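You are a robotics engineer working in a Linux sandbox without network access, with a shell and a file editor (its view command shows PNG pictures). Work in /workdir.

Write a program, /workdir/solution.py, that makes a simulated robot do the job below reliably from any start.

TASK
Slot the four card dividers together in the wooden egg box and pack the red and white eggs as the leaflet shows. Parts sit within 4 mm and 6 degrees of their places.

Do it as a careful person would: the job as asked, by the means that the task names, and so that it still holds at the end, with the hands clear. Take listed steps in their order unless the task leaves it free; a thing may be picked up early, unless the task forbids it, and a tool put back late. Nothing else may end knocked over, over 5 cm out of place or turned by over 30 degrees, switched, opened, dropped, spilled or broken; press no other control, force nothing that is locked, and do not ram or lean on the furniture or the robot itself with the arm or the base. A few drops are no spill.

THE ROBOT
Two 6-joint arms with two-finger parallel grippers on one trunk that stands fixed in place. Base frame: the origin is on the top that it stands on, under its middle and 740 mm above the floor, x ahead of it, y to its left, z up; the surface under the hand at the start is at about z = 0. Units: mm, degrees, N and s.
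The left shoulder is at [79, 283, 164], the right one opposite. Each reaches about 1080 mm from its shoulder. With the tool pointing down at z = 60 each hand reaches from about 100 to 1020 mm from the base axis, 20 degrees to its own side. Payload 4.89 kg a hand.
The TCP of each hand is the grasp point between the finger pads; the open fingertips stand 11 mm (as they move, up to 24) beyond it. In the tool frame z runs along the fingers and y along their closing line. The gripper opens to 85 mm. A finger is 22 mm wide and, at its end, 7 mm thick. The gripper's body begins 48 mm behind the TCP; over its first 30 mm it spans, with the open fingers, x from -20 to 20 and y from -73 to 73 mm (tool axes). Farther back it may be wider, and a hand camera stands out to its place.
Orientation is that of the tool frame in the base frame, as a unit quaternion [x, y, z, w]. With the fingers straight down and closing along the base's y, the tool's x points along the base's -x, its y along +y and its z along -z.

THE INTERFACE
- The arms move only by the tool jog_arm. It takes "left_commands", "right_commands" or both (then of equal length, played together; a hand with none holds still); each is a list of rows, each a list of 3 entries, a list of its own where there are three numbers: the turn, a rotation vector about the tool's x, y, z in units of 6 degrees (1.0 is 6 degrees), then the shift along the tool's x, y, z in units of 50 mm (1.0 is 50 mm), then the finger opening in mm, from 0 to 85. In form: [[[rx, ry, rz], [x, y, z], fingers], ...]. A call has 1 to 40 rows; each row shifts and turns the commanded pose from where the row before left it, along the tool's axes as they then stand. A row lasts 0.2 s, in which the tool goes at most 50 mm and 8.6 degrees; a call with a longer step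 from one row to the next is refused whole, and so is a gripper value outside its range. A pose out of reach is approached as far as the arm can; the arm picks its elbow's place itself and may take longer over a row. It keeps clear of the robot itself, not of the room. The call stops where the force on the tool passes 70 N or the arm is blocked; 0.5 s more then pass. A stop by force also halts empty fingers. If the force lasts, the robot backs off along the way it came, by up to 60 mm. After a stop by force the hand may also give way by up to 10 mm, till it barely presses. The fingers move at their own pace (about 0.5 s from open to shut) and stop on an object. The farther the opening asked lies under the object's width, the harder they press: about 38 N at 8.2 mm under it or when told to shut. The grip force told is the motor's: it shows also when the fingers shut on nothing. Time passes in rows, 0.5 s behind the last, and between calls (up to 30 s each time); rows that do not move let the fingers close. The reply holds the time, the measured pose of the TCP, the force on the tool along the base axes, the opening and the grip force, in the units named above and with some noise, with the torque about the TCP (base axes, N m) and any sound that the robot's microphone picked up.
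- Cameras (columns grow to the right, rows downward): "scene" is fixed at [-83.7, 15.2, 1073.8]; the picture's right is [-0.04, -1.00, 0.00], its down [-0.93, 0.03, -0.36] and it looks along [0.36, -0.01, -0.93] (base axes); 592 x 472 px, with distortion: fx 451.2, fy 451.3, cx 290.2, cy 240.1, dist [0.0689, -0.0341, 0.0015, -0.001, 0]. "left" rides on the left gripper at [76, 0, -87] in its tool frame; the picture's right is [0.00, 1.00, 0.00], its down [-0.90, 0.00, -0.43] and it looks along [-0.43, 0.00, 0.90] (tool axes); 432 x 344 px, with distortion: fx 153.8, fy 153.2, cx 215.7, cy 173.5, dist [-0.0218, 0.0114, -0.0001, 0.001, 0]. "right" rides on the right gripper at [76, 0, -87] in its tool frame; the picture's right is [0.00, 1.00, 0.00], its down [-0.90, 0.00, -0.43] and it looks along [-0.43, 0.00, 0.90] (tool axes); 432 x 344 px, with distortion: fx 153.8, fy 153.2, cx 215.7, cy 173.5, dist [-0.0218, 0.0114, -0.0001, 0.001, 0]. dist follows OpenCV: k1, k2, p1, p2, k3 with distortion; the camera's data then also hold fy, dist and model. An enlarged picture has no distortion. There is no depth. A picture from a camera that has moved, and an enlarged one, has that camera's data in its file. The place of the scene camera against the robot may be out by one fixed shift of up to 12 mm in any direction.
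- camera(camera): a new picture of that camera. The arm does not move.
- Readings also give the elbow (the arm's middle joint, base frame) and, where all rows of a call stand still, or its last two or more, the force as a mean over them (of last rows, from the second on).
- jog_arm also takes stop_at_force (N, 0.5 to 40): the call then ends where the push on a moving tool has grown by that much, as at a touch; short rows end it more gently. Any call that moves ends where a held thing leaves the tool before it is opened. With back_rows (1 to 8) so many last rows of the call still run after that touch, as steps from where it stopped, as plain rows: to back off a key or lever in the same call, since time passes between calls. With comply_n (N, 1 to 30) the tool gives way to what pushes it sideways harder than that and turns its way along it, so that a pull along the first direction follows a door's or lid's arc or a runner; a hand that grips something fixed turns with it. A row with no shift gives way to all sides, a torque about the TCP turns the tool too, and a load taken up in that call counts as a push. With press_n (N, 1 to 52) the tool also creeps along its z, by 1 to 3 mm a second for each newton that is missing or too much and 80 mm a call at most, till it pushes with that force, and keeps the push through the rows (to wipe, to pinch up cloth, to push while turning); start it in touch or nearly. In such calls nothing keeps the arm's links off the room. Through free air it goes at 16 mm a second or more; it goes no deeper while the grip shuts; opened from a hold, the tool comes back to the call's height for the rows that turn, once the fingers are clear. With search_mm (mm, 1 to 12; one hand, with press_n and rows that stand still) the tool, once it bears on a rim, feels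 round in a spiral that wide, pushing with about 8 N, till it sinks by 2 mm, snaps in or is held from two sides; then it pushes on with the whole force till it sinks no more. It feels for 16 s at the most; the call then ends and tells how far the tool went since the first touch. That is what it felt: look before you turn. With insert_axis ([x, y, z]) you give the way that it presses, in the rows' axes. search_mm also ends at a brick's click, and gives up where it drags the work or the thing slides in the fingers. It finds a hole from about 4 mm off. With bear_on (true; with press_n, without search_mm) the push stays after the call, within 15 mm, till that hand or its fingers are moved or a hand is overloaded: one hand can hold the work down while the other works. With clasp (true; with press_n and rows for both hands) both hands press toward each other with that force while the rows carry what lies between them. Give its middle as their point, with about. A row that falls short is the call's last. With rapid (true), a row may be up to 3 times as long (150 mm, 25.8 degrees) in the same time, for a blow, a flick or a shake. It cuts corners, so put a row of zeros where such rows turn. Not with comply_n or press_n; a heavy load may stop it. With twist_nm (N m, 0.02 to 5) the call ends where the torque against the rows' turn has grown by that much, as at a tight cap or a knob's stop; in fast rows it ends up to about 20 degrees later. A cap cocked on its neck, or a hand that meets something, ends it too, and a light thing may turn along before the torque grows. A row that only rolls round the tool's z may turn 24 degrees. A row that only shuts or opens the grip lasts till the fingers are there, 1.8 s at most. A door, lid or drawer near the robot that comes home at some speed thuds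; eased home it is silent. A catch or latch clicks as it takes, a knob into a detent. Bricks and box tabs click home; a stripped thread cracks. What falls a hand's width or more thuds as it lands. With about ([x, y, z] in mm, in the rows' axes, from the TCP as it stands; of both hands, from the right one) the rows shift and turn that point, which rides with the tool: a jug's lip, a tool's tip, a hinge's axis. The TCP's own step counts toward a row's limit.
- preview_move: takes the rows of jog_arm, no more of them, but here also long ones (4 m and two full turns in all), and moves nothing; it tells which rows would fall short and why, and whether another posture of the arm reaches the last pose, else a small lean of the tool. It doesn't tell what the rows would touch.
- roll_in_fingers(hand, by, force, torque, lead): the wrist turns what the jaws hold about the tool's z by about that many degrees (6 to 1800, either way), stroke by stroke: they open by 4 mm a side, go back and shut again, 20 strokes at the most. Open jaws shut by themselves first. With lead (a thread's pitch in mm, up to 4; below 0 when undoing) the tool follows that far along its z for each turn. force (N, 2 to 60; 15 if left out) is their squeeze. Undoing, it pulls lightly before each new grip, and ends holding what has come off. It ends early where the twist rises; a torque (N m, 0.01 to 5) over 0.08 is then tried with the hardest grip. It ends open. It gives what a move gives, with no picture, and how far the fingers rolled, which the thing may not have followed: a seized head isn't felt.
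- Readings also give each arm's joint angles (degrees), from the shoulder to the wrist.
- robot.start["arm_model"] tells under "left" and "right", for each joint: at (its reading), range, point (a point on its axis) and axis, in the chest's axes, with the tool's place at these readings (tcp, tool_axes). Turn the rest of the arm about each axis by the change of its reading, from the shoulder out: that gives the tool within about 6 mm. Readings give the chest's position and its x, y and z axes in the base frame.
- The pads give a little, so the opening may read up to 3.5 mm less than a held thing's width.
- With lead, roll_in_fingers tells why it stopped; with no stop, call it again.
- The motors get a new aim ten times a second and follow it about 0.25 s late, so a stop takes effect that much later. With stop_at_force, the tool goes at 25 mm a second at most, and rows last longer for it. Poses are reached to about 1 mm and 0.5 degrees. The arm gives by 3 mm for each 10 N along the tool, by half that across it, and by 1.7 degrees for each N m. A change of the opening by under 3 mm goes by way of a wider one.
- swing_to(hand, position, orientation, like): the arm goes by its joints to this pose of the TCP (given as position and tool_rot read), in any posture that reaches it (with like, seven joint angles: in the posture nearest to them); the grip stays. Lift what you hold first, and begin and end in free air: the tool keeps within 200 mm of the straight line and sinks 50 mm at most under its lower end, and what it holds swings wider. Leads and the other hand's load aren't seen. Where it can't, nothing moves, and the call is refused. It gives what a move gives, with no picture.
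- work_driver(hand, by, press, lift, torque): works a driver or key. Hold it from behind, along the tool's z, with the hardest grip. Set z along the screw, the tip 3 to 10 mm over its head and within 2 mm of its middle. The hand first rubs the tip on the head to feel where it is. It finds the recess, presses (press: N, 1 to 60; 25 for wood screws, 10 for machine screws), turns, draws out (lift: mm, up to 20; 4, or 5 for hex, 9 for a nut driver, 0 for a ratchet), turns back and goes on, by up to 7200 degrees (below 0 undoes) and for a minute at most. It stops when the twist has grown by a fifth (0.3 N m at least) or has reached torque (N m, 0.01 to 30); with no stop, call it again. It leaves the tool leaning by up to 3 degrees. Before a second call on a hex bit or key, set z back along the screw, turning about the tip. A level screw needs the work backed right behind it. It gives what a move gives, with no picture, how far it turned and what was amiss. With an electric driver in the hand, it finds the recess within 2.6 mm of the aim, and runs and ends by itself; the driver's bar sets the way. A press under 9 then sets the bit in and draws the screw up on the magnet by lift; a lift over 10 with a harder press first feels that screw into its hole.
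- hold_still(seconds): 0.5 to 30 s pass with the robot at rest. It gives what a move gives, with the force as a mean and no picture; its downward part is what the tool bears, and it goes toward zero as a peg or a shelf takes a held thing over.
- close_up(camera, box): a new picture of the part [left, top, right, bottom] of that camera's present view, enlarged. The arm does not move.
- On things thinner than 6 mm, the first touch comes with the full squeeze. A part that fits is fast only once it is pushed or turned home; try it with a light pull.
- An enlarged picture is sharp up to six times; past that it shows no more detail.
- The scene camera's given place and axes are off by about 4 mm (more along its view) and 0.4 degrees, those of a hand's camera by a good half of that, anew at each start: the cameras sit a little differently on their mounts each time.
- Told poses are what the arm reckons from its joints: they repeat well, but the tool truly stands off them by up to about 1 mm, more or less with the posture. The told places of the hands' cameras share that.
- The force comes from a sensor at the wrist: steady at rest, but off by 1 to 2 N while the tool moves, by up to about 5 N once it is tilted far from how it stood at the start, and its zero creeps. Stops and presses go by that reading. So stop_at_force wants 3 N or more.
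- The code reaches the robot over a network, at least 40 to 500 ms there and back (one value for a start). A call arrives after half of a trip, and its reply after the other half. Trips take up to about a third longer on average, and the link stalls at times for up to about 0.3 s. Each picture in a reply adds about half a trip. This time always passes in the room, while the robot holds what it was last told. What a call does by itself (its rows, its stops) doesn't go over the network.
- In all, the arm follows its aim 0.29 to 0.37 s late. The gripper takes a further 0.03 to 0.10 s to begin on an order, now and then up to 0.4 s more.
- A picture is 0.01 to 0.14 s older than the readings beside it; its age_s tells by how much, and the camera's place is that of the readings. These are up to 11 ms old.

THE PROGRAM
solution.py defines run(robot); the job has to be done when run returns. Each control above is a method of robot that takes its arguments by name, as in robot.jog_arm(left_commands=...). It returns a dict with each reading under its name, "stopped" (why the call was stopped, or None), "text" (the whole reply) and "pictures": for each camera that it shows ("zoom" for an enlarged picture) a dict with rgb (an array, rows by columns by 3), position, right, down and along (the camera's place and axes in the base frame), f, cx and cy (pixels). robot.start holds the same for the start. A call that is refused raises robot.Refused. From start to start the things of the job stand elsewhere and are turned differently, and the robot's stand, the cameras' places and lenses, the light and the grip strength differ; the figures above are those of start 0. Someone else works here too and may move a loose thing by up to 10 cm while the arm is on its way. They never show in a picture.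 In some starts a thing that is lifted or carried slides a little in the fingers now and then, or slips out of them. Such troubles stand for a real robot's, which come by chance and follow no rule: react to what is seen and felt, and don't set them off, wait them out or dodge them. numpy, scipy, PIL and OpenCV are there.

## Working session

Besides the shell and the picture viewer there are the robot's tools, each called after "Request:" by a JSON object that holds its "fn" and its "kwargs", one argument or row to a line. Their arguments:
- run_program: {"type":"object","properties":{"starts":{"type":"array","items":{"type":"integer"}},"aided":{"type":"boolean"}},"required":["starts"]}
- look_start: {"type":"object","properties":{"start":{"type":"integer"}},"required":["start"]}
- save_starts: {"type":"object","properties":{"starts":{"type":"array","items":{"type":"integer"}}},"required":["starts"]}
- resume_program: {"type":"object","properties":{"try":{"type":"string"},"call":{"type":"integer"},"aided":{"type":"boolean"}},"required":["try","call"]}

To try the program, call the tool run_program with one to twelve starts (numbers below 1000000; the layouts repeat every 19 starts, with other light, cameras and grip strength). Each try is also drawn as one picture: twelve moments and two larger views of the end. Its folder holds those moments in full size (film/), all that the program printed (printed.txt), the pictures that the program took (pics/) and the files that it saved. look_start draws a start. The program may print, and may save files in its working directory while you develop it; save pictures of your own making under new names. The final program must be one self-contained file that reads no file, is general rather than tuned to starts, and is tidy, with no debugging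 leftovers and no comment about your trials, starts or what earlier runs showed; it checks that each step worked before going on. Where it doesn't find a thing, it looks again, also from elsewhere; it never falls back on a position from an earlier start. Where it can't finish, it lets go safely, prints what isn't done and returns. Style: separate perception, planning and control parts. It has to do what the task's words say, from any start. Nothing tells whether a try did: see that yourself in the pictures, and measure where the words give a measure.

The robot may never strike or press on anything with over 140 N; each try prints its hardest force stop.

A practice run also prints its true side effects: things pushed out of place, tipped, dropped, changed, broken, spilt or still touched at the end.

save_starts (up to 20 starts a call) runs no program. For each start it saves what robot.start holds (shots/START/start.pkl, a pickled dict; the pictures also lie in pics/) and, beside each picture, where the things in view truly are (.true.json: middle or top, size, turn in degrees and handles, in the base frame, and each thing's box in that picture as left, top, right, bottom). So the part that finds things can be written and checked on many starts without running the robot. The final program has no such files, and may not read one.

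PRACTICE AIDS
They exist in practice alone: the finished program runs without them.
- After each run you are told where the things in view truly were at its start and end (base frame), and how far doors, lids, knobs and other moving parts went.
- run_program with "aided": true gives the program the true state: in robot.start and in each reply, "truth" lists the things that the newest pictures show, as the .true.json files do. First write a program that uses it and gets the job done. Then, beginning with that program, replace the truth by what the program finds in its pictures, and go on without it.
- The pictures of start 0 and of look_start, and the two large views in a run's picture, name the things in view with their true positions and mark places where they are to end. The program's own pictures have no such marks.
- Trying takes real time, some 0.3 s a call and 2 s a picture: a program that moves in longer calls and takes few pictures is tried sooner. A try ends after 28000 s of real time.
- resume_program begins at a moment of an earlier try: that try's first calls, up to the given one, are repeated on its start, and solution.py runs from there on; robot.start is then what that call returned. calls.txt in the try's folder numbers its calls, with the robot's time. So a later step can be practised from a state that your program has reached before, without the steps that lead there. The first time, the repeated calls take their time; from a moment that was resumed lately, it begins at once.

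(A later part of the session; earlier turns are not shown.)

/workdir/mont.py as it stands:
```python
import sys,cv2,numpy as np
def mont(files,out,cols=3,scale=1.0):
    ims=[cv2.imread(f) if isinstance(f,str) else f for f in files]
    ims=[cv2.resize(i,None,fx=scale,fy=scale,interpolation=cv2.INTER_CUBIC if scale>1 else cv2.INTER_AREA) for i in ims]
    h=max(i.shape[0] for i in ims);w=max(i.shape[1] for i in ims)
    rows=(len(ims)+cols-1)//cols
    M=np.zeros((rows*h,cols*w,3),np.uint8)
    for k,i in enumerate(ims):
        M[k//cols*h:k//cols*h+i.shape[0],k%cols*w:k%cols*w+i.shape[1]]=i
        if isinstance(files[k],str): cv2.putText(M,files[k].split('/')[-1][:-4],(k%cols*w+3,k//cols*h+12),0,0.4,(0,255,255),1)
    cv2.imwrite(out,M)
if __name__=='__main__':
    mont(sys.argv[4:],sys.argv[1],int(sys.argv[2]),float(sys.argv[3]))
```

Request:
{"fn": "run_program", "kwargs": {
  "starts": [12],
  "aided": true
}}

```text
start 12: the program ran to its end; ended at 64 s after 59 calls; force stops 0; side effects: none; picture: runs/004_start12/film.png
truly, at the start (base frame, mm): wooden egg box middle [302.0, 90.0, 21.0], turned -90.0 degrees; card divider middle [244.0, 317.0, 22.0], turned -76.0 degrees; card divider middle [285.0, 327.0, 22.0], turned -76.0 degrees; card divider middle [326.0, 337.0, 22.0], turned -76.0 degrees; card divider middle [367.0, 346.0, 22.0], turned -76.0 degrees; red salted egg middle [171.0, -78.0, 29.0], turned -21.0 degrees; red salted egg middle [246.0, -326.0, 29.0], turned -94.0 degrees; red salted egg middle [164.0, 35.0, 29.0], turned 53.0 degrees; red salted egg middle [481.0, -219.0, 21.0], turned 73.0 degrees; red salted egg middle [418.0, -11.0, 20.0], turned -179.0 degrees; white boiled egg middle [540.0, -136.0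, 29.0], turned -36.0 degrees; white boiled egg middle [447.0, 28.0, 29.0], turned 82.0 degrees; white boiled egg middle [162.0, -148.0, 29.0], turned 83.0 degrees; white boiled egg middle [563.0, -293.0, 29.0], turned -26.0 degrees; egg leaflet middle [608.0, 189.0, 133.0], turned -94.0 degrees; pulp egg tray middle [312.0, -155.0, 8.0], turned -90.0 degrees
truly, at the end (base frame, mm): wooden egg box middle [302.0, 90.0, 21.0], turned -90.0 degrees; card divider middle [244.0, 317.0, 22.0], turned -76.0 degrees; card divider middle [285.0, 327.0, 22.0], turned -76.0 degrees; card divider middle [326.0, 337.0, 22.0], turned -76.0 degrees; card divider middle [367.0, 346.0, 22.0], turned -76.0 degrees; red salted egg middle [171.0, -78.0, 29.0], turned -21.0 degrees; red salted egg middle [246.0, -326.0, 29.0], turned -94.0 degrees; red salted egg middle [164.0, 35.0, 29.0], turned 53.0 degrees; red salted egg middle [481.0, -219.0, 21.0], turned 73.0 degrees; red salted egg middle [418.0, -11.0, 20.0], turned -179.0 degrees; white boiled egg middle [540.0, -136.0, 29.0], turned -36.0 degrees; white boiled egg middle [447.0, 28.0, 29.0], turned 82.0 degrees; white boiled egg middle [162.0, -148.0, 29.0], turned 83.0 degrees; white boiled egg middle [563.0, -293.0, 29.0], turned -26.0 degrees; pulp egg tray middle [312.0, -155.0, 8.0], turned -90.0 degrees; divider block middle [305.0, 332.0, 8.0], turned -76.0 degrees
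.6] [-0.02, -0.03, 0.02] 85.2 0.1 None
-.3 15.5 [369.5, 90.0, 70.5] [0.0, 1.0, 0.0, 0.0] [-0.1, 0.4, -1.0] [-0.07, 0.0, 0.02] 85.2 0.1 None
-.3 16.6 [369.6, 90.0, 70.5] [0.0, 1.0, 0.0, 0.0] [-0.1, 0.2, -0.4] [-0.04, 0.0, 0.02] 85.2 0.1 None
-.3 17.6 [370.7, 89.0, 70.6] [0.0, 1.0, 0.0, 0.0] [0.3, 0.8, -0.4] [-0.12, 0.05, 0.01] 85.2 0.0 None
-.3 18.6 [370.7, 89.0, 70.6] [0.0, 1.0, 0.0, 0.0] [-0.2, 0.7, -0.7] [-0.09, -0.02, 0.01] 85.2 0.0 None
-.3 19.6 [370.7, 89.0, 70.6] [0.0, 1.0, 0.0, 0.0] [-0.2, 0.6, -0.3] [-0.08, -0.02, 0.01] 85.2 0.0 None
+5 20.6 [366.1, 93.5, 70.4] [0.0, 1.0, 0.0, 0.001] [0.4, 0.0, -0.4] [0.01, 0.05, 0.0] 85.2 0.0 None
+5 21.7 [361.0, 98.8, 70.3] [0.0, 1.0, 0.0, 0.0] [-0.1, 0.0, -0.3] [0.0, -0.02, 0.01] 85.2 0.0 None
-5 22.7 [366.2, 93.4, 70.6] [0.0, 1.0, 0.0, 0.0] [0.2, -0.4, -0.8] [0.03, 0.05, 0.0] 85.2 0.2 None
-5 23.7 [370.6, 89.1, 70.4] [0.0, 1.0, 0.0, 0.0] [-0.8, 0.3, -0.5] [-0.05, -0.09, 0.0] 85.2 0.1 None
left go [370. 117.  70.] -> [370.5 116.4  70.6] [-0.23  0.11  0.  ] None 26.9 []
left go [370. 117. 120.] -> [370.2 117.4 119.8] [-0.11  0.11  0.  ] None 28.7 []
left go [244. 317. 120.] -> [243.8 316.8 121.2] [-0.28 -0.36  0.13] None 31.7 []
left go [244. 317.  70.] -> [244. 317.  70.] [ 0.02 -0.16  0.13] None 33.0 []
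left go [244. 317.  42.] -> [244.3 317.1  64. ] [ 0.11 -0.23  0.13] None 34.6 []
grip 35.8 [244.2, 316.9, 64.1] [0.617, 0.787, 0.0, 0.0] [-0.1, 0.2, 0.0] [-0.04, -0.01, 0.01] 0.0 32.0 None
left go [244. 317. 120.] -> [243.8 316.5 119.9] [ 0.09 -0.07 -0.19] None 37.9 []
 37.9 [243.8, 316.5, 119.9] [0.617, 0.787, 0.001, 0.0] [0.2, 0.3, 0.0] [-0.05, 0.04, -0.01] 0.0 31.7 None
left go [300. 100. 160.] -> [300.2 100.9 161.2] [-0.11 -0.11 -0.23] None 41.2 []
right go [ 300. -200.  300.] -> [ 300.  -200.   299.4] [0.08 0.24 0.16] None 44.5 []
right go [300. -20. 170.] -> [301.3 -20.3 170.6] [-0.57 -0.56  0.17] None 47.1 []
right go [ 300. -100.  200.] -> [ 300.3 -100.1  199.1] [ 0.34 -0.34  0.23] None 51.9 []
right go [ 440. -136.   60.] -> [ 439.9 -136.1   59.5] [-0.19 -0.23 -0.18] None 53.9 []
right go [ 440. -136.  160.] -> [ 439.4 -136.3  161.1] [0.23 0.46 0.23] None 56.3 []
right go [ 521. -219.  100.] -> [ 521.1 -219.6   98.9] [-0.34 -0.46  0.34] None 57.8 []
right go [ 639. -293.  100.] -> [ 638.3 -293.9  100.7] [ 0.11  0.11 -0.11] None 60.0 []
right go [ 458. -100.  100.] -> [457.9 -98.6 100. ] [ 0.    0.34 -0.11] None 62.7 []
right go [ 458. -100.  100.] -> [458.5 -99.7  99.9] [ 0.11 -0.34 -0.11] None 63.7 []
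```

```bash
cd /workdir; head -18 runs/004_start12/printed.txt; sed -n 24,34p runs/004_start12/calls.txt; python3 mont.py tmp/a.png 3 1 $(ls runs/004_start12/pics/*zoom*.png)
```

```text
left go [330.  90. 300.] -> [329.1  90.6 299.1] [0.11 0.11 0.  ] None 2.5 []
left go [370.  90.  70.] -> [370.5  89.   70.5] [ 0.11 -0.11  0.  ] None 4.5 []
zero 5.6 [370.5, 89.1, 70.7] [0.0, 1.0, 0.0, 0.0] [-0.3, -0.6, -0.2] [0.07, -0.05, 0.02] 85.2 0.1 None
zero 6.6 [370.5, 89.1, 70.7] [0.0, 1.0, 0.0, 0.0] [-0.3, -0.1, -0.2] [0.01, -0.04, 0.02] 85.2 0.1 None
zero 7.6 [370.5, 89.1, 70.7] [0.0, 1.0, 0.0, 0.0] [-0.5, 0.1, -0.2] [-0.02, -0.08, 0.02] 85.2 0.1 None
hold 9.3 [370.5, 89.1, 70.7] [0.0, 1.0, 0.0, 0.0] [-0.1, 0.2, -0.5] [-0.04, -0.01, 0.02] 85.2 0.0 None
+.3 10.4 [370.5, 89.1, 70.7] [0.0, 1.0, 0.0, 0.0] [0.1, 0.1, -0.3] [-0.02, 0.02, 0.01] 85.2 0.0 None
+.3 11.4 [369.5, 90.0, 70.5] [0.0, 1.0, 0.0, 0.0] [-0.3, 0.3, -0.5] [-0.05, -0.04, 0.03] 85.2 0.0 None
+.3 12.4 [369.6, 90.0, 70.5] [0.0, 1.0, 0.0, 0.0] [-0.2, 0.3, -0.7] [-0.06, -0.02, 0.02] 85.2 0.0 None
+.3 13.4 [369.5, 90.0, 70.5] [0.0, 1.0, 0.0, 0.0] [-0.1, 0.1, -0.7] [-0.03, -0.01, 0.02] 85.2 0.0 None
-.3 14.5 [369.5, 90.0, 70.5] [0.0, 1.0, 0.0, 0.0] [-0.3, 0.1, -0.6] [-0.02, -0.03, 0.02] 85.2 0.1 None
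-.3 15.5 [369.5, 90.0, 70.5] [0.0, 1.0, 0.0, 0.0] [-0.1, 0.4, -1.0] [-0.07, 0.0, 0.02] 85.2 0.1 None
-.3 16.6 [369.6, 90.0, 70.5] [0.0, 1.0, 0.0, 0.0] [-0.1, 0.2, -0.4] [-0.04, 0.0, 0.02] 85.2 0.1 None
-.3 17.6 [370.7, 89.0, 70.6] [0.0, 1.0, 0.0, 0.0] [0.3, 0.8, -0.4] [-0.12, 0.05, 0.01] 85.2 0.0 None
-.3 18.6 [370.7, 89.0, 70.6] [0.0, 1.0, 0.0, 0.0] [-0.2, 0.7, -0.7] [-0.09, -0.02, 0.01] 85.2 0.0 None
-.3 19.6 [370.7, 89.0, 70.6] [0.0, 1.0, 0.0, 0.0] [-0.2, 0.6, -0.3] [-0.08, -0.02, 0.01] 85.2 0.0 None
+5 20.6 [366.1, 93.5, 70.4] [0.0, 1.0, 0.0, 0.001] [0.4, 0.0, -0.4] [0.01, 0.05, 0.0] 85.2 0.0 None
+5 21.7 [361.0, 98.8, 70.3] [0.0, 1.0, 0.0, 0.0] [-0.1, 0.0, -0.3] [0.0, -0.02, 0.01] 85.2 0.0 None
24 25.9 s hold_still
25 26.9 s jog_arm
26 27.1 s camera
27 27.4 s close_up
28 28.7 s jog_arm
29 31.7 s jog_arm
30 33.0 s jog_arm
31 33.1 s camera
32 33.4 s close_up
33 34.6 s jog_arm
34 35.8 s jog_arm
```

View /workdir/tmp/a.png

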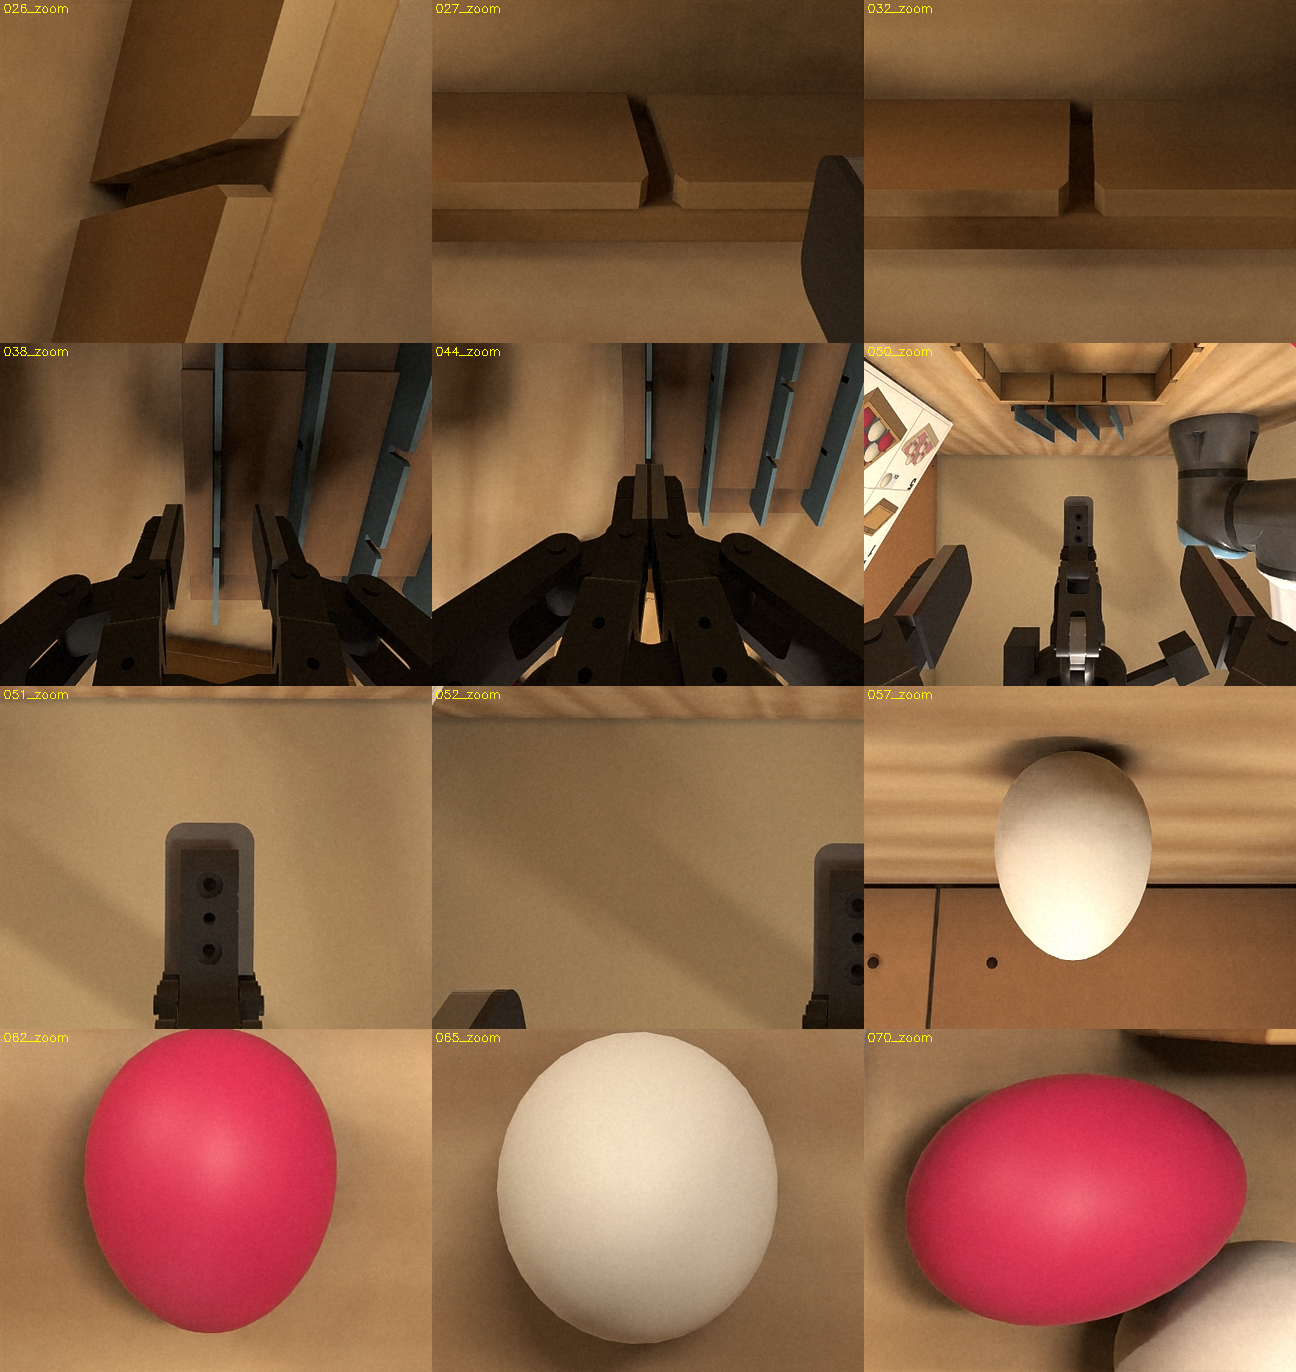

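```bash
cd /workdir; cat > base_explore.py <<'EOF'
import numpy as np, pickle
from scipy.spatial.transform import Rotation as Rot
np.set_printoptions(precision=2,suppress=True,linewidth=200)
def down(yaw=0, tilt=0):
    return (Rot.from_euler('z',yaw,degrees=True)*Rot.from_quat([0,1,0,0])*Rot.from_euler('y',tilt,degrees=True))
class Arm:
    def __init__(s, robot, side):
        s.r=robot; s.side=side; s.read(robot.start); s.open=85; s.cp=s.p; s.cR=s.R
    def read(s,rep):
        s.rep=rep; s.p=np.array(rep[s.side+'_position'],float); s.R=Rot.from_quat(rep[s.side+'_tool_rot'])
    def rows(s,p,R,step=45,turn=8):
        rv=(s.cR.inv()*R).as_rotvec(degrees=True)
        n=int(max(1,np.ceil(np.linalg.norm(p-s.cp)/step),np.ceil(np.linalg.norm(rv)/turn)))
        rows=[];Rc=s.cR;d=(p-s.cp)/n
        for i in range(n):
            rows.append([list(rv/n/6),list(Rc.inv().apply(d)/50),s.open]); Rc=Rc*Rot.from_rotvec(rv/n,degrees=True)
        return rows
    def go(s,p=None,R=None,step=45,turn=8,fingers=None,text=False,**kw):
        p=s.cp if p is None else np.array(p,float); R=s.cR if R is None else R
        if fingers is not None: s.open=fingers
        rows=s.rows(p,R,step,turn)
        for k in range(0,len(rows),40):
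            rep=s.r.jog_arm(**{s.side+'_commands':rows[k:k+40]},**kw)
            s.read(rep)
            if rep['stopped']: break
        s.cp,s.cR=p,R
        if rep['stopped'] or np.linalg.norm(s.p-p)>4: s.cp,s.cR=s.p,s.R
        extra=[l for l in rep['text'].split('\n') if not l.startswith(('left_','right_','t:','chest')) and 'joints allow' not in l]
        print(s.side,'go',p,'err',s.p-p,np.round((s.R.inv()*R).as_rotvec(degrees=True),2),rep[s.side+'_wrist_force'],rep[s.side+'_torque'],rep[s.side+'_opening'],rep[s.side+'_finger_force'],rep['stopped'],rep['t'],extra)
        return rep
def zoom_at(robot,side,P,z,pic=None):
    pic=pic or robot.camera(camera=side)['pictures'][side]
    d=np.array(P)-pic['position']; u=pic['cx']+pic['f']*d@pic['right']/(d@pic['along']); v=pic['cy']+pic['f']*d@pic['down']/(d@pic['along'])
    w,h=216/z,172/z
    u=np.clip(u,w,432-w);v=np.clip(v,h,344-h)
    robot.close_up(camera=side,box=[u-w,v-h,u+w,v+h]); return pic
def truth(rep,name):
    return [(t['centre'],t['yaw'],t.get('tilt')) for t in rep['truth'] if name in t['name']]
EOF
cat base_explore.py > solution.py; cat >> solution.py <<'EOF'
def run(robot):
    L=Arm(robot,'left'); R=Arm(robot,'right')
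    rep=robot.preview_move(left_commands=L.rows(np.array([244,317,42.]),down(-76),100,30)); print({k:v for k,v in rep.items() if k!='truth'})
    rep=robot.preview_move(left_commands=L.rows(np.array([344,317,42.]),down(-76),100,30)); print({k:v for k,v in rep.items() if k!='truth'})
    rep=robot.preview_move(left_commands=L.rows(np.array([40,0,60.]),down(0),100,30)); print(rep['text'])
    rep=robot.preview_move(right_commands=R.rows(np.array([367,346,60.]),down(90),100,30)); print(rep['text'])
    L.go([450,620,350],down(0))
    R.go([400,-200,300],down(90))
    R.go([302,90,120],down(90))
    for w in (85,60,42,20,3):
        R.go([302,90,42],fingers=w)
        rep=R.go([302,90,10],step=1.5,stop_at_force=4)
    print(rep.keys())
    R.go([302,90,120],fingers=30)
    R.go([244,317,120],down(104))
    R.go([244,317,42],step=10)
    R.go(fingers=0)
    R.go([244,317,120],step=10)
    pic=zoom_at(robot,'right',[244,317,114],2)
    R.go([300,100,160],down(0,0))
    L.go([400,420,300],down(-90,0))
    L.go([300,250,170],down(-90,-64.5))
    pic=zoom_at(robot,'left',[300,100,150],3)
    zoom_at(robot,'left',[300,100,145],6,pic)
    zoom_at(robot,'left',[355,100,140],6,pic)
    L.go([450,620,350],down(0))
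    R.go([302-27,90,90],down(90))
    pic=zoom_at(robot,'right',[302-27,90-80,60],4)
    R.go([302-27,90,78],down(90))
    for z in range(76,40,-4):
        if R.go([302-27,90,z],step=2,stop_at_force=6)['stopped']: break
    R.go([302-27,90,35],step=1,stop_at_force=6)
    R.go(fingers=20)
    R.go([302-27,90,120])
    print(truth(robot.camera(camera='right'),'divider'))
EOF
```

```text
(no output)
```

Request:
{"fn": "run_program", "kwargs": {
  "starts": [12],
  "aided": true
}}

```text
start 12: the program ran to its end; ended at 71 s after 49 calls; force stops 0; side effects: none; picture: runs/005_start12/film.png
truly, at the start (base frame, mm): wooden egg box middle [302.0, 90.0, 21.0], turned -90.0 degrees; card divider middle [244.0, 317.0, 22.0], turned -76.0 degrees; card divider middle [285.0, 327.0, 22.0], turned -76.0 degrees; card divider middle [326.0, 337.0, 22.0], turned -76.0 degrees; card divider middle [367.0, 346.0, 22.0], turned -76.0 degrees; red salted egg middle [171.0, -78.0, 29.0], turned -21.0 degrees; red salted egg middle [246.0, -326.0, 29.0], turned -94.0 degrees; red salted egg middle [164.0, 35.0, 29.0], turned 53.0 degrees; red salted egg middle [481.0, -219.0, 21.0], turned 73.0 degrees; red salted egg middle [418.0, -11.0, 20.0], turned -179.0 degrees; white boiled egg middle [540.0, -136.0, 29.0], turned -36.0 degrees; white boiled egg middle [447.0, 28.0, 29.0], turned 82.0 degrees; white boiled egg middle [162.0, -148.0, 29.0], turned 83.0 degrees; white boiled egg middle [563.0, -293.0, 29.0], turned -26.0 degrees; egg leaflet middle [608.0, 189.0, 133.0], turned -94.0 degrees; pulp egg tray middle [312.0, -155.0, 8.0], turned -90.0 degrees
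truly, at the end (base frame, mm): wooden egg box middle [302.0, 90.0, 21.0], turned -90.0 degrees; card divider middle [244.0, 317.0, 22.0], turned -76.0 degrees; card divider middle [285.0, 327.0, 22.0], turned -76.0 degrees; card divider middle [326.0, 337.0, 22.0], turned -76.0 degrees; card divider middle [367.0, 346.0, 22.0], turned -76.0 degrees; red salted egg middle [171.0, -78.0, 29.0], turned -21.0 degrees; red salted egg middle [246.0, -326.0, 29.0], turned -94.0 degrees; red salted egg middle [164.0, 35.0, 29.0], turned 53.0 degrees; red salted egg middle [481.0, -219.0, 21.0], turned 73.0 degrees; red salted egg middle [418.0, -11.0, 20.0], turned -179.0 degrees; white boiled egg middle [540.0, -136.0, 29.0], turned -36.0 degrees; white boiled egg middle [447.0, 28.0, 29.0], turned 82.0 degrees; white boiled egg middle [162.0, -148.0, 29.0], turned 83.0 degrees; white boiled egg middle [563.0, -293.0, 29.0], turned -26.0 degrees; divider block middle [305.0, 332.0, 8.0], turned -76.0 degrees; pulp egg tray middle [312.0, -155.0, 8.0], turned -90.0 degrees
0.34  0.    0.11] [-0.3, -0.1, 0.6] [0.01, -0.03, 0.0] 0.0 31.2 None 39.2 []
left go [400. 420. 300.] err [-0.7 -0.2 -1. ] [ 0.16 -0.32 -0.16] [-0.3, 0.3, -0.2] [-0.05, -0.04, 0.01] 85.2 0.0 None 42.4 []
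left go [300. 250. 170.] err [ 7.3 11.1  7.8] [-0.05 -4.41  0.22] [0.4, 0.2, 0.2] [-0.02, 0.02, -0.06] 85.2 0.0 None 45.1 ["left hand out of reach, approached as far as the arm can: row 9 (row 9: the arm would meet the robot's body; short by 16.0 mm and 4.0 degrees)"]
left go [450. 620. 350.] err [-1.1  0.   1.1] [0.   0.   0.23] [-0.2, 0.5, 0.0] [-0.08, -0.03, -0.01] 85.2 0.1 None 49.9 []
right go [275.  90.  90.] err [0.7 0.3 0.9] [-0.08 -0.41  0.16] [-0.3, 0.2, 0.5] [-0.04, -0.02, 0.02] 0.0 31.1 None 53.1 []
right go [275.  90.  78.] err [ 0.6 -0.7  0.9] [-0.08 -0.4   0.08] [0.1, 0.3, 1.2] [-0.05, 0.02, 0.01] 0.0 30.8 None 54.7 []
right go [275.  90.  76.] err [0.9 0.3 1. ] [-0.08 -0.4   0.08] [-0.5, -0.2, 0.7] [0.02, -0.06, 0.02] 0.0 31.3 None 55.8 []
right go [275.  90.  72.] err [0.6 0.2 1.1] [-0.08 -0.4   0.08] [-0.4, -0.3, 1.1] [0.05, -0.06, 0.03] 0.0 30.8 None 57.0 []
right go [275.  90.  68.] err [0.9 0.1 1.1] [-0.08 -0.4   0.08] [-0.4, 0.6, 1.0] [-0.09, -0.06, 0.02] 0.0 31.2 None 58.3 []
right go [275.  90.  64.] err [0.9 0.4 1.4] [-0.08 -0.4   0.08] [0.2, -0.1, 1.1] [0.0, 0.03, 0.03] 0.0 31.3 None 59.6 []
right go [275.  90.  60.] err [0.9 0.2 1. ] [-0.08 -0.4   0.08] [-0.3, 0.2, 1.1] [-0.04, -0.04, 0.03] 0.0 30.9 None 60.8 []
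right go [275.  90.  56.] err [0.9 0.3 1.1] [-0.08 -0.4   0.08] [0.2, 0.1, 1.2] [-0.02, 0.04, 0.02] 0.0 31.3 None 62.0 []
right go [275.  90.  52.] err [0.8 0.2 1.2] [-0.08 -0.4   0.08] [0.1, -0.2, 0.7] [0.04, 0.02, 0.03] 0.0 31.4 None 63.3 []
right go [275.  90.  48.] err [0.8 0.1 0.8] [-0.08 -0.4   0.08] [-0.1, 0.1, 0.8] [-0.03, 0.0, 0.03] 0.0 30.9 None 64.5 []
right go [275.  90.  44.] err [1.  0.3 0.8] [-0.08 -0.4   0.08] [-0.2, 0.1, 0.9] [-0.01, -0.01, 0.02] 0.0 30.8 None 65.8 []
right go [275.  90.  35.] err [ 1.1 -0.1  2.2] [-0.16 -0.32  0.16] [-0.7, -1.0, 5.0] [0.06, -0.01, 0.02] 0.0 33.0 None 68.4 []
right go [275.  90.  35.] err [1.4 0.  2.4] [-0.08 -0.24  0.16] [0.5, -0.2, 4.2] [0.03, 0.0, 0.0] 19.9 0.0 None 69.6 []
right go [275.  90. 120.] err [ 0.5 -0.1  0.5] [-0.16 -0.32  0.16] [-0.1, 0.5, 0.1] [-0.07, 0.0, -0.01] 19.9 0.2 None 70.8 []
[([244.0, 317.0, 22.0], -76.0, 0), ([285.0, 327.0, 22.0], -76.0, 180), ([326.0, 337.0, 22.0], -76.0, 0), ([367.0, 346.0, 22.0], -76.0, 180), ([305.0, 332.0, 8.0], -76.0, 0)]
```

```bash
cd /workdir; head -32 runs/005_start12/printed.txt | cut -c1-700
```

```text
{'stopped': None, 'text': "left hand would fall short: row 5 (row 5: the arm would meet the robot's body; short by 19.0 mm and 3.0 degrees; no clear posture reaches the last pose from here; it does with the tool turned by [-4.0, 15.0, 0.0] degrees about the base axes)", 'left hand would fall short': "row 5 (row 5: the arm would meet the robot's body; short by 19.0 mm and 3.0 degrees; no clear posture reaches the last pose from here; it does with the tool turned by [-4.0, 15.0, 0.0] degrees about the base axes)", 'pictures': {}}
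{'stopped': None, 'text': 'every row is in reach', 'every row is in reach': '', 'pictures': {}}
left hand would fall short: row 7 (row 7: the arm would meet the robot's body; short by 61.0 mm and 0.0 degrees; no clear posture reaches the last pose from here; it does with the tool turned by [0.0, 30.0, 0.0] degrees about the base axes)
every row is in reach
left go [450. 620. 350.] err [-0.6 -0.2 -0.4] [-0.23  0.11 -0.11] [0.0, 0.6, 0.0] [-0.08, -0.01, -0.01] 85.2 0.1 None 3.1 []
right go [ 400. -200.  300.] err [ 0.1  0.2 -0.1] [-0.16  0.16  0.08] [0.2, -0.4, 0.6] [0.08, 0.04, 0.01] 85.2 0.0 None 6.3 []
right go [302.  90. 120.] err [-0.7  0.1 -0.5] [-0.16 -0.32 -0.08] [-0.7, 0.0, 0.0] [0.01, -0.1, 0.0] 85.2 0.0 None 8.7 []
right go [302.  90.  42.] err [-0.7 -0.4 -0.9] [-0.   -0.16 -0.08] [0.0, -0.5, 0.5] [0.06, 0.01, 0.02] 85.2 0.0 None 10.0 []
right go [302.  90.  10.] err [-0.2  0.  13.8] [ 0.    0.   -0.08] [-0.3, -0.4, 1.8] [0.06, 0.0, 0.02] 85.2 0.1 stopped in row 14 (right hand): the force on the tool changed by as much as was asked; the commanded pose now lies on the row's line, as far along as the tool got 13.5 ["stopped in row 14 (right hand): the force on the tool changed by as much as was asked; the commanded pose now lies on the row's line, as far along as the tool got"]
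right go [302.  90.  42.] err [-0.2 -0.2  0.3] [0. 0. 0.] [-0.2, 0.6, 0.2] [-0.07, -0.03, -0.01] 60.4 0.0 None 15.2 []
right go [302.  90.  10.] err [-0.3 -0.2 22. ] [0. 0. 0.] [0.0, -0.1, 1.4] [0.03, 0.0, 0.01] 60.4 0.0 stopped in row 10 (right hand): the force on the tool changed by as much as was asked; the commanded pose now lies on the row's line, as far along as the tool got 17.8 ["stopped in row 10 (right hand): the force on the tool changed by as much as was asked; the commanded pose now lies on the row's line, as far along as the tool got"]
right go [302.  90.  42.] err [-0.3 -0.3 -0.3] [0. 0. 0.] [0.0, 0.1, 0.1] [-0.01, 0.01, -0.01] 42.4 0.0 None 19.4 []
right go [302.  90.  10.] err [-0.2 -0.4 25.4] [ 0.16 -0.    0.  ] [-0.3, -0.1, 1.0] [0.03, -0.05, 0.01] 42.4 0.2 stopped in row 7 (right hand): the force on the tool changed by as much as was asked; the commanded pose now lies on the row's line, as far along as the tool got 21.6 ["stopped in row 7 (right hand): the force on the tool changed by as much as was asked; the commanded pose now lies on the row's line, as far along as the tool got"]
right go [302.  90.  42.] err [ 0.5  0.3 -0.3] [0. 0. 0.] [-0.2, -0.1, 0.8] [0.02, -0.01, -0.01] 19.6 0.2 None 23.2 []
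right go [302.  90.  10.] err [ 0.4  0.6 27.4] [0. 0. 0.] [-0.2, 0.4, 1.2] [-0.05, -0.02, 0.01] 19.6 0.1 stopped in row 5 (right hand): the force on the tool changed by as much as was asked; the commanded pose now lies on the row's line, as far along as the tool got 25.0 ["stopped in row 5 (right hand): the force on the tool changed by as much as was asked; the commanded pose now lies on the row's line, as far along as the tool got"]
right go [302.  90.  42.] err [ 0.2  0.2 -0.2] [0. 0. 0.] [-0.1, 0.1, 0.5] [-0.02, -0.01, 0.01] 3.1 0.1 None 26.7 []
right go [302.  90.  10.] err [ 0.3  0.1 27.3] [0. 0. 0.] [-0.1, -0.3, 1.6] [0.03, -0.03, 0.01] 3.1 0.0 stopped in row 6 (right hand): the force on the tool changed by as much as was asked; the commanded pose now lies on the row's line, as far along as the tool got 28.6 ["stopped in row 6 (right hand): the force on the tool changed by as much as was asked; the commanded pose now lies on the row's line, as far along as the tool got"]
dict_keys(['stopped', 'text', 't', 'left_position', 'left_tool_rot', 'left_wrist_force', 'left_torque', 'left_opening', 'left_finger_force', 'left_joint angles', 'left_elbow', 'right_position', 'right_tool_rot', 'right_wrist_force', 'right_torque', 'right_opening', 'right_finger_force', 'right_joint angles', 'right_elbow', "right joints allow a turn about the tool's z of", 'chest position', 'chest axes', 'stopped in row 6 (right hand)', 'truth', 'pictures'])
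right go [302.  90. 120.] err [-0.6 -0.8  0. ] [-0.16  0.    0.  ] [-0.5, 0.0, 0.1] [-0.01, -0.07, 0.0] 30.4 0.0 None 29.8 []
right go [244. 317. 120.] err [ 18.  -76.3  -0.1] [-0.09  0.07 -4.83] [-0.2, -0.4, 0.3] [0.07, -0.01, 0.01] 30.4 0.0 None 31.7 ['right hand out of reach, approached as far as the arm can: row 5 (row 5: the arm would meet the other arm; short by 39.0 mm and 2.0 degrees)']
right go [244. 317.  42.] err [ 18.3 -76.4  78. ] [-0.01  0.16 -0.  ] [-0.5, -0.3, 0.3] [0.05, -0.06, 0.0] 30.4 0.1 None 32.7 ['right hand out of reach, approached as far as the arm can: row 1 (row 1: the arm would meet the other arm; short by 9.0 mm and 0.0 degrees)']
right go [262.3 240.6 120. ] err [0. 0. 0.] [0. 0. 0.] [-0.5, -0.2, 0.1] [0.03, -0.06, 0.0] 0.0 31.4 None 34.1 []
right go [244. 317. 120.] err [ 17.6 -73.6   0. ] [0. 0. 0.] [-0.5, -0.1, 0.7] [0.02, -0.08, 0.0] 0.0 31.2 None 35.2 ['right hand out of reach, approached as far as the arm can: row 1 (row 1: the arm would meet the other arm; short by 7.0 mm and 0.0 degrees)']
right go [300. 100. 160.] err [0.8 0.5 0.2] [-0.34  0.    0.11] [-0.3, -0.1, 0.6] [0.01, -0.03, 0.0] 0.0 31.2 None 39.2 []
left go [400. 420. 300.] err [-0.7 -0.2 -1. ] [ 0.16 -0.32 -0.16] [-0.3, 0.3, -0.2] [-0.05, -0.04, 0.01] 85.2 0.0 None 42.4 []
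left go [300. 250. 170.] err [ 7.3 11.1  7.8] [-0.05 -4.41  0.22] [0.4, 0.2, 0.2] [-0.02, 0.02, -0.06] 85.2 0.0 None 45.1 ["left hand out of reach, approached as far as the arm can: row 9 (row 9: the arm would meet the robot's body; short by 16.0 mm and 4.0 degrees)"]
left go [450. 620. 350.] err [-1.1  0.   1.1] [0.   0.   0.23] [-0.2, 0.5, 0.0] [-0.08, -0.03, -0.01] 85.2 0.1 None 49.9 []
right go [275.  90.  90.] err [0.7 0.3 0.9] [-0.08 -0.41  0.16] [-0.3, 0.2, 0.5] [-0.04, -0.02, 0.02] 0.0 31.1 None 53.1 []
right go [275.  90.  78.] err [ 0.6 -0.7  0.9] [-0.08 -0.4   0.08] [0.1, 0.3, 1.2] [-0.05, 0.02, 0.01] 0.0 30.8 None 54.7 []
right go [275.  90.  76.] err [0.9 0.3 1. ] [-0.08 -0.4   0.08] [-0.5, -0.2, 0.7] [0.02, -0.06, 0.02] 0.0 31.3 None 55.8 []
right go [275.  90.  72.] err [0.6 0.2 1.1] [-0.08 -0.4   0.08] [-0.4, -0.3, 1.1] [0.05, -0.06, 0.03] 0.0 30.8 None 57.0 []
right go [275.  90.  68.] err [0.9 0.1 1.1] [-0.08 -0.4   0.08] [-0.4, 0.6, 1.0] [-0.09, -0.06, 0.02] 0.0 31.2 None 58.3 []
```

```bash
cd /workdir
cat base_explore.py > solution.py; cat >> solution.py <<'EOF'
import io,contextlib,json
def run(robot):
  with contextlib.redirect_stdout(io.StringIO()):
    L=Arm(robot,'left'); R=Arm(robot,'right')
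    T={}
    def shot(side,box=None):
        rep=robot.close_up(camera=side,box=box) if box else robot.camera(camera=side)
        for t in rep['truth']: T[(t['name'],tuple(t.get('centre',[])))]=t
    for t in robot.start['truth']: T[(t['name'],tuple(t.get('centre',[])))]=t
    L.go([L.p[0],L.p[1],440]); R.go([R.p[0],R.p[1],440])
    L.go([340,200,440],down(0)); R.go([340,-170,440],down(0))
    for s in ('left','right'):
        shot(s); shot(s,[93,4,339,200])
    L.go([450,420,440]); R.go([300,-50,330],down(0,-15)); shot('right'); 
    R.go([200,-80,250],down(150,0)); shot('right')
    json.dump(list(T.values()),open('truth.json','w'))
EOF
```

```text
(no output)
```

Request:
{"fn": "run_program", "kwargs": {
  "starts": [0,2,3,5,7,8,9,10,13,14,15,17],
  "aided": true
}}

```text
start 0: the program ran to its end; ended at 16 s after 13 calls; force stops 0; side effects: none; picture: runs/006_start0/film.png
truly, at the start (base frame, mm): 
truly, at the end (base frame, mm):

start 2: the program ran to its end; ended at 16 s after 13 calls; force stops 0; side effects: none; picture: runs/006_start2/film.png
truly, at the start (base frame, mm): 
truly, at the end (base frame, mm):

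start 3: the program ran to its end; ended at 16 s after 13 calls; force stops 0; side effects: none; picture: runs/006_start3/film.png
truly, at the start (base frame, mm): 
truly, at the end (base frame, mm):

start 5: the program ran to its end; ended at 21 s after 13 calls; force stops 0; side effects: none; picture: runs/006_start5/film.png
truly, at the start (base frame, mm): 
truly, at the end (base frame, mm):

start 7: the program ran to its end; ended at 20 s after 13 calls; force stops 0; side effects: none; picture: runs/006_start7/film.png
truly, at the start (base frame, mm): 
truly, at the end (base frame, mm):

start 8: the program ran to its end; ended at 18 s after 13 calls; force stops 0; side effects: none; picture: runs/006_start8/film.png
truly, at the start (base frame, mm): 
truly, at the end (base frame, mm):

start 9: the program ran to its end; ended at 18 s after 13 calls; force stops 0; side effects: none; picture: runs/006_start9/film.png
truly, at the start (base frame, mm): 
truly, at the end (base frame, mm):

start 10: the program ran to its end; ended at 15 s after 13 calls; force stops 0; side effects: none; picture: runs/006_start10/film.png
truly, at the start (base frame, mm): 
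truly, at the end (base frame, mm):

start 13: the program ran to its end; ended at 17 s after 13 calls; force stops 0; side effects: none; picture: runs/006_start13/film.png
truly, at the start (base frame, mm): 
truly, at the end (base frame, mm):

start 14: the program ran to its end; ended at 15 s after 13 calls; force stops 0; side effects: none; picture: runs/006_start14/film.png
truly, at the start (base frame, mm): 
truly, at the end (base frame, mm):

start 15: the program ran to its end; ended at 21 s after 13 calls; force stops 0; side effects: none; picture: runs/006_start15/film.png
truly, at the start (base frame, mm): 
truly, at the end (base frame, mm):

start 17: the program ran to its end; ended at 17 s after 13 calls; force stops 0; side effects: none; picture: runs/006_start17/film.png
truly, at the start (base frame, mm): 
truly, at the end (base frame, mm):
```

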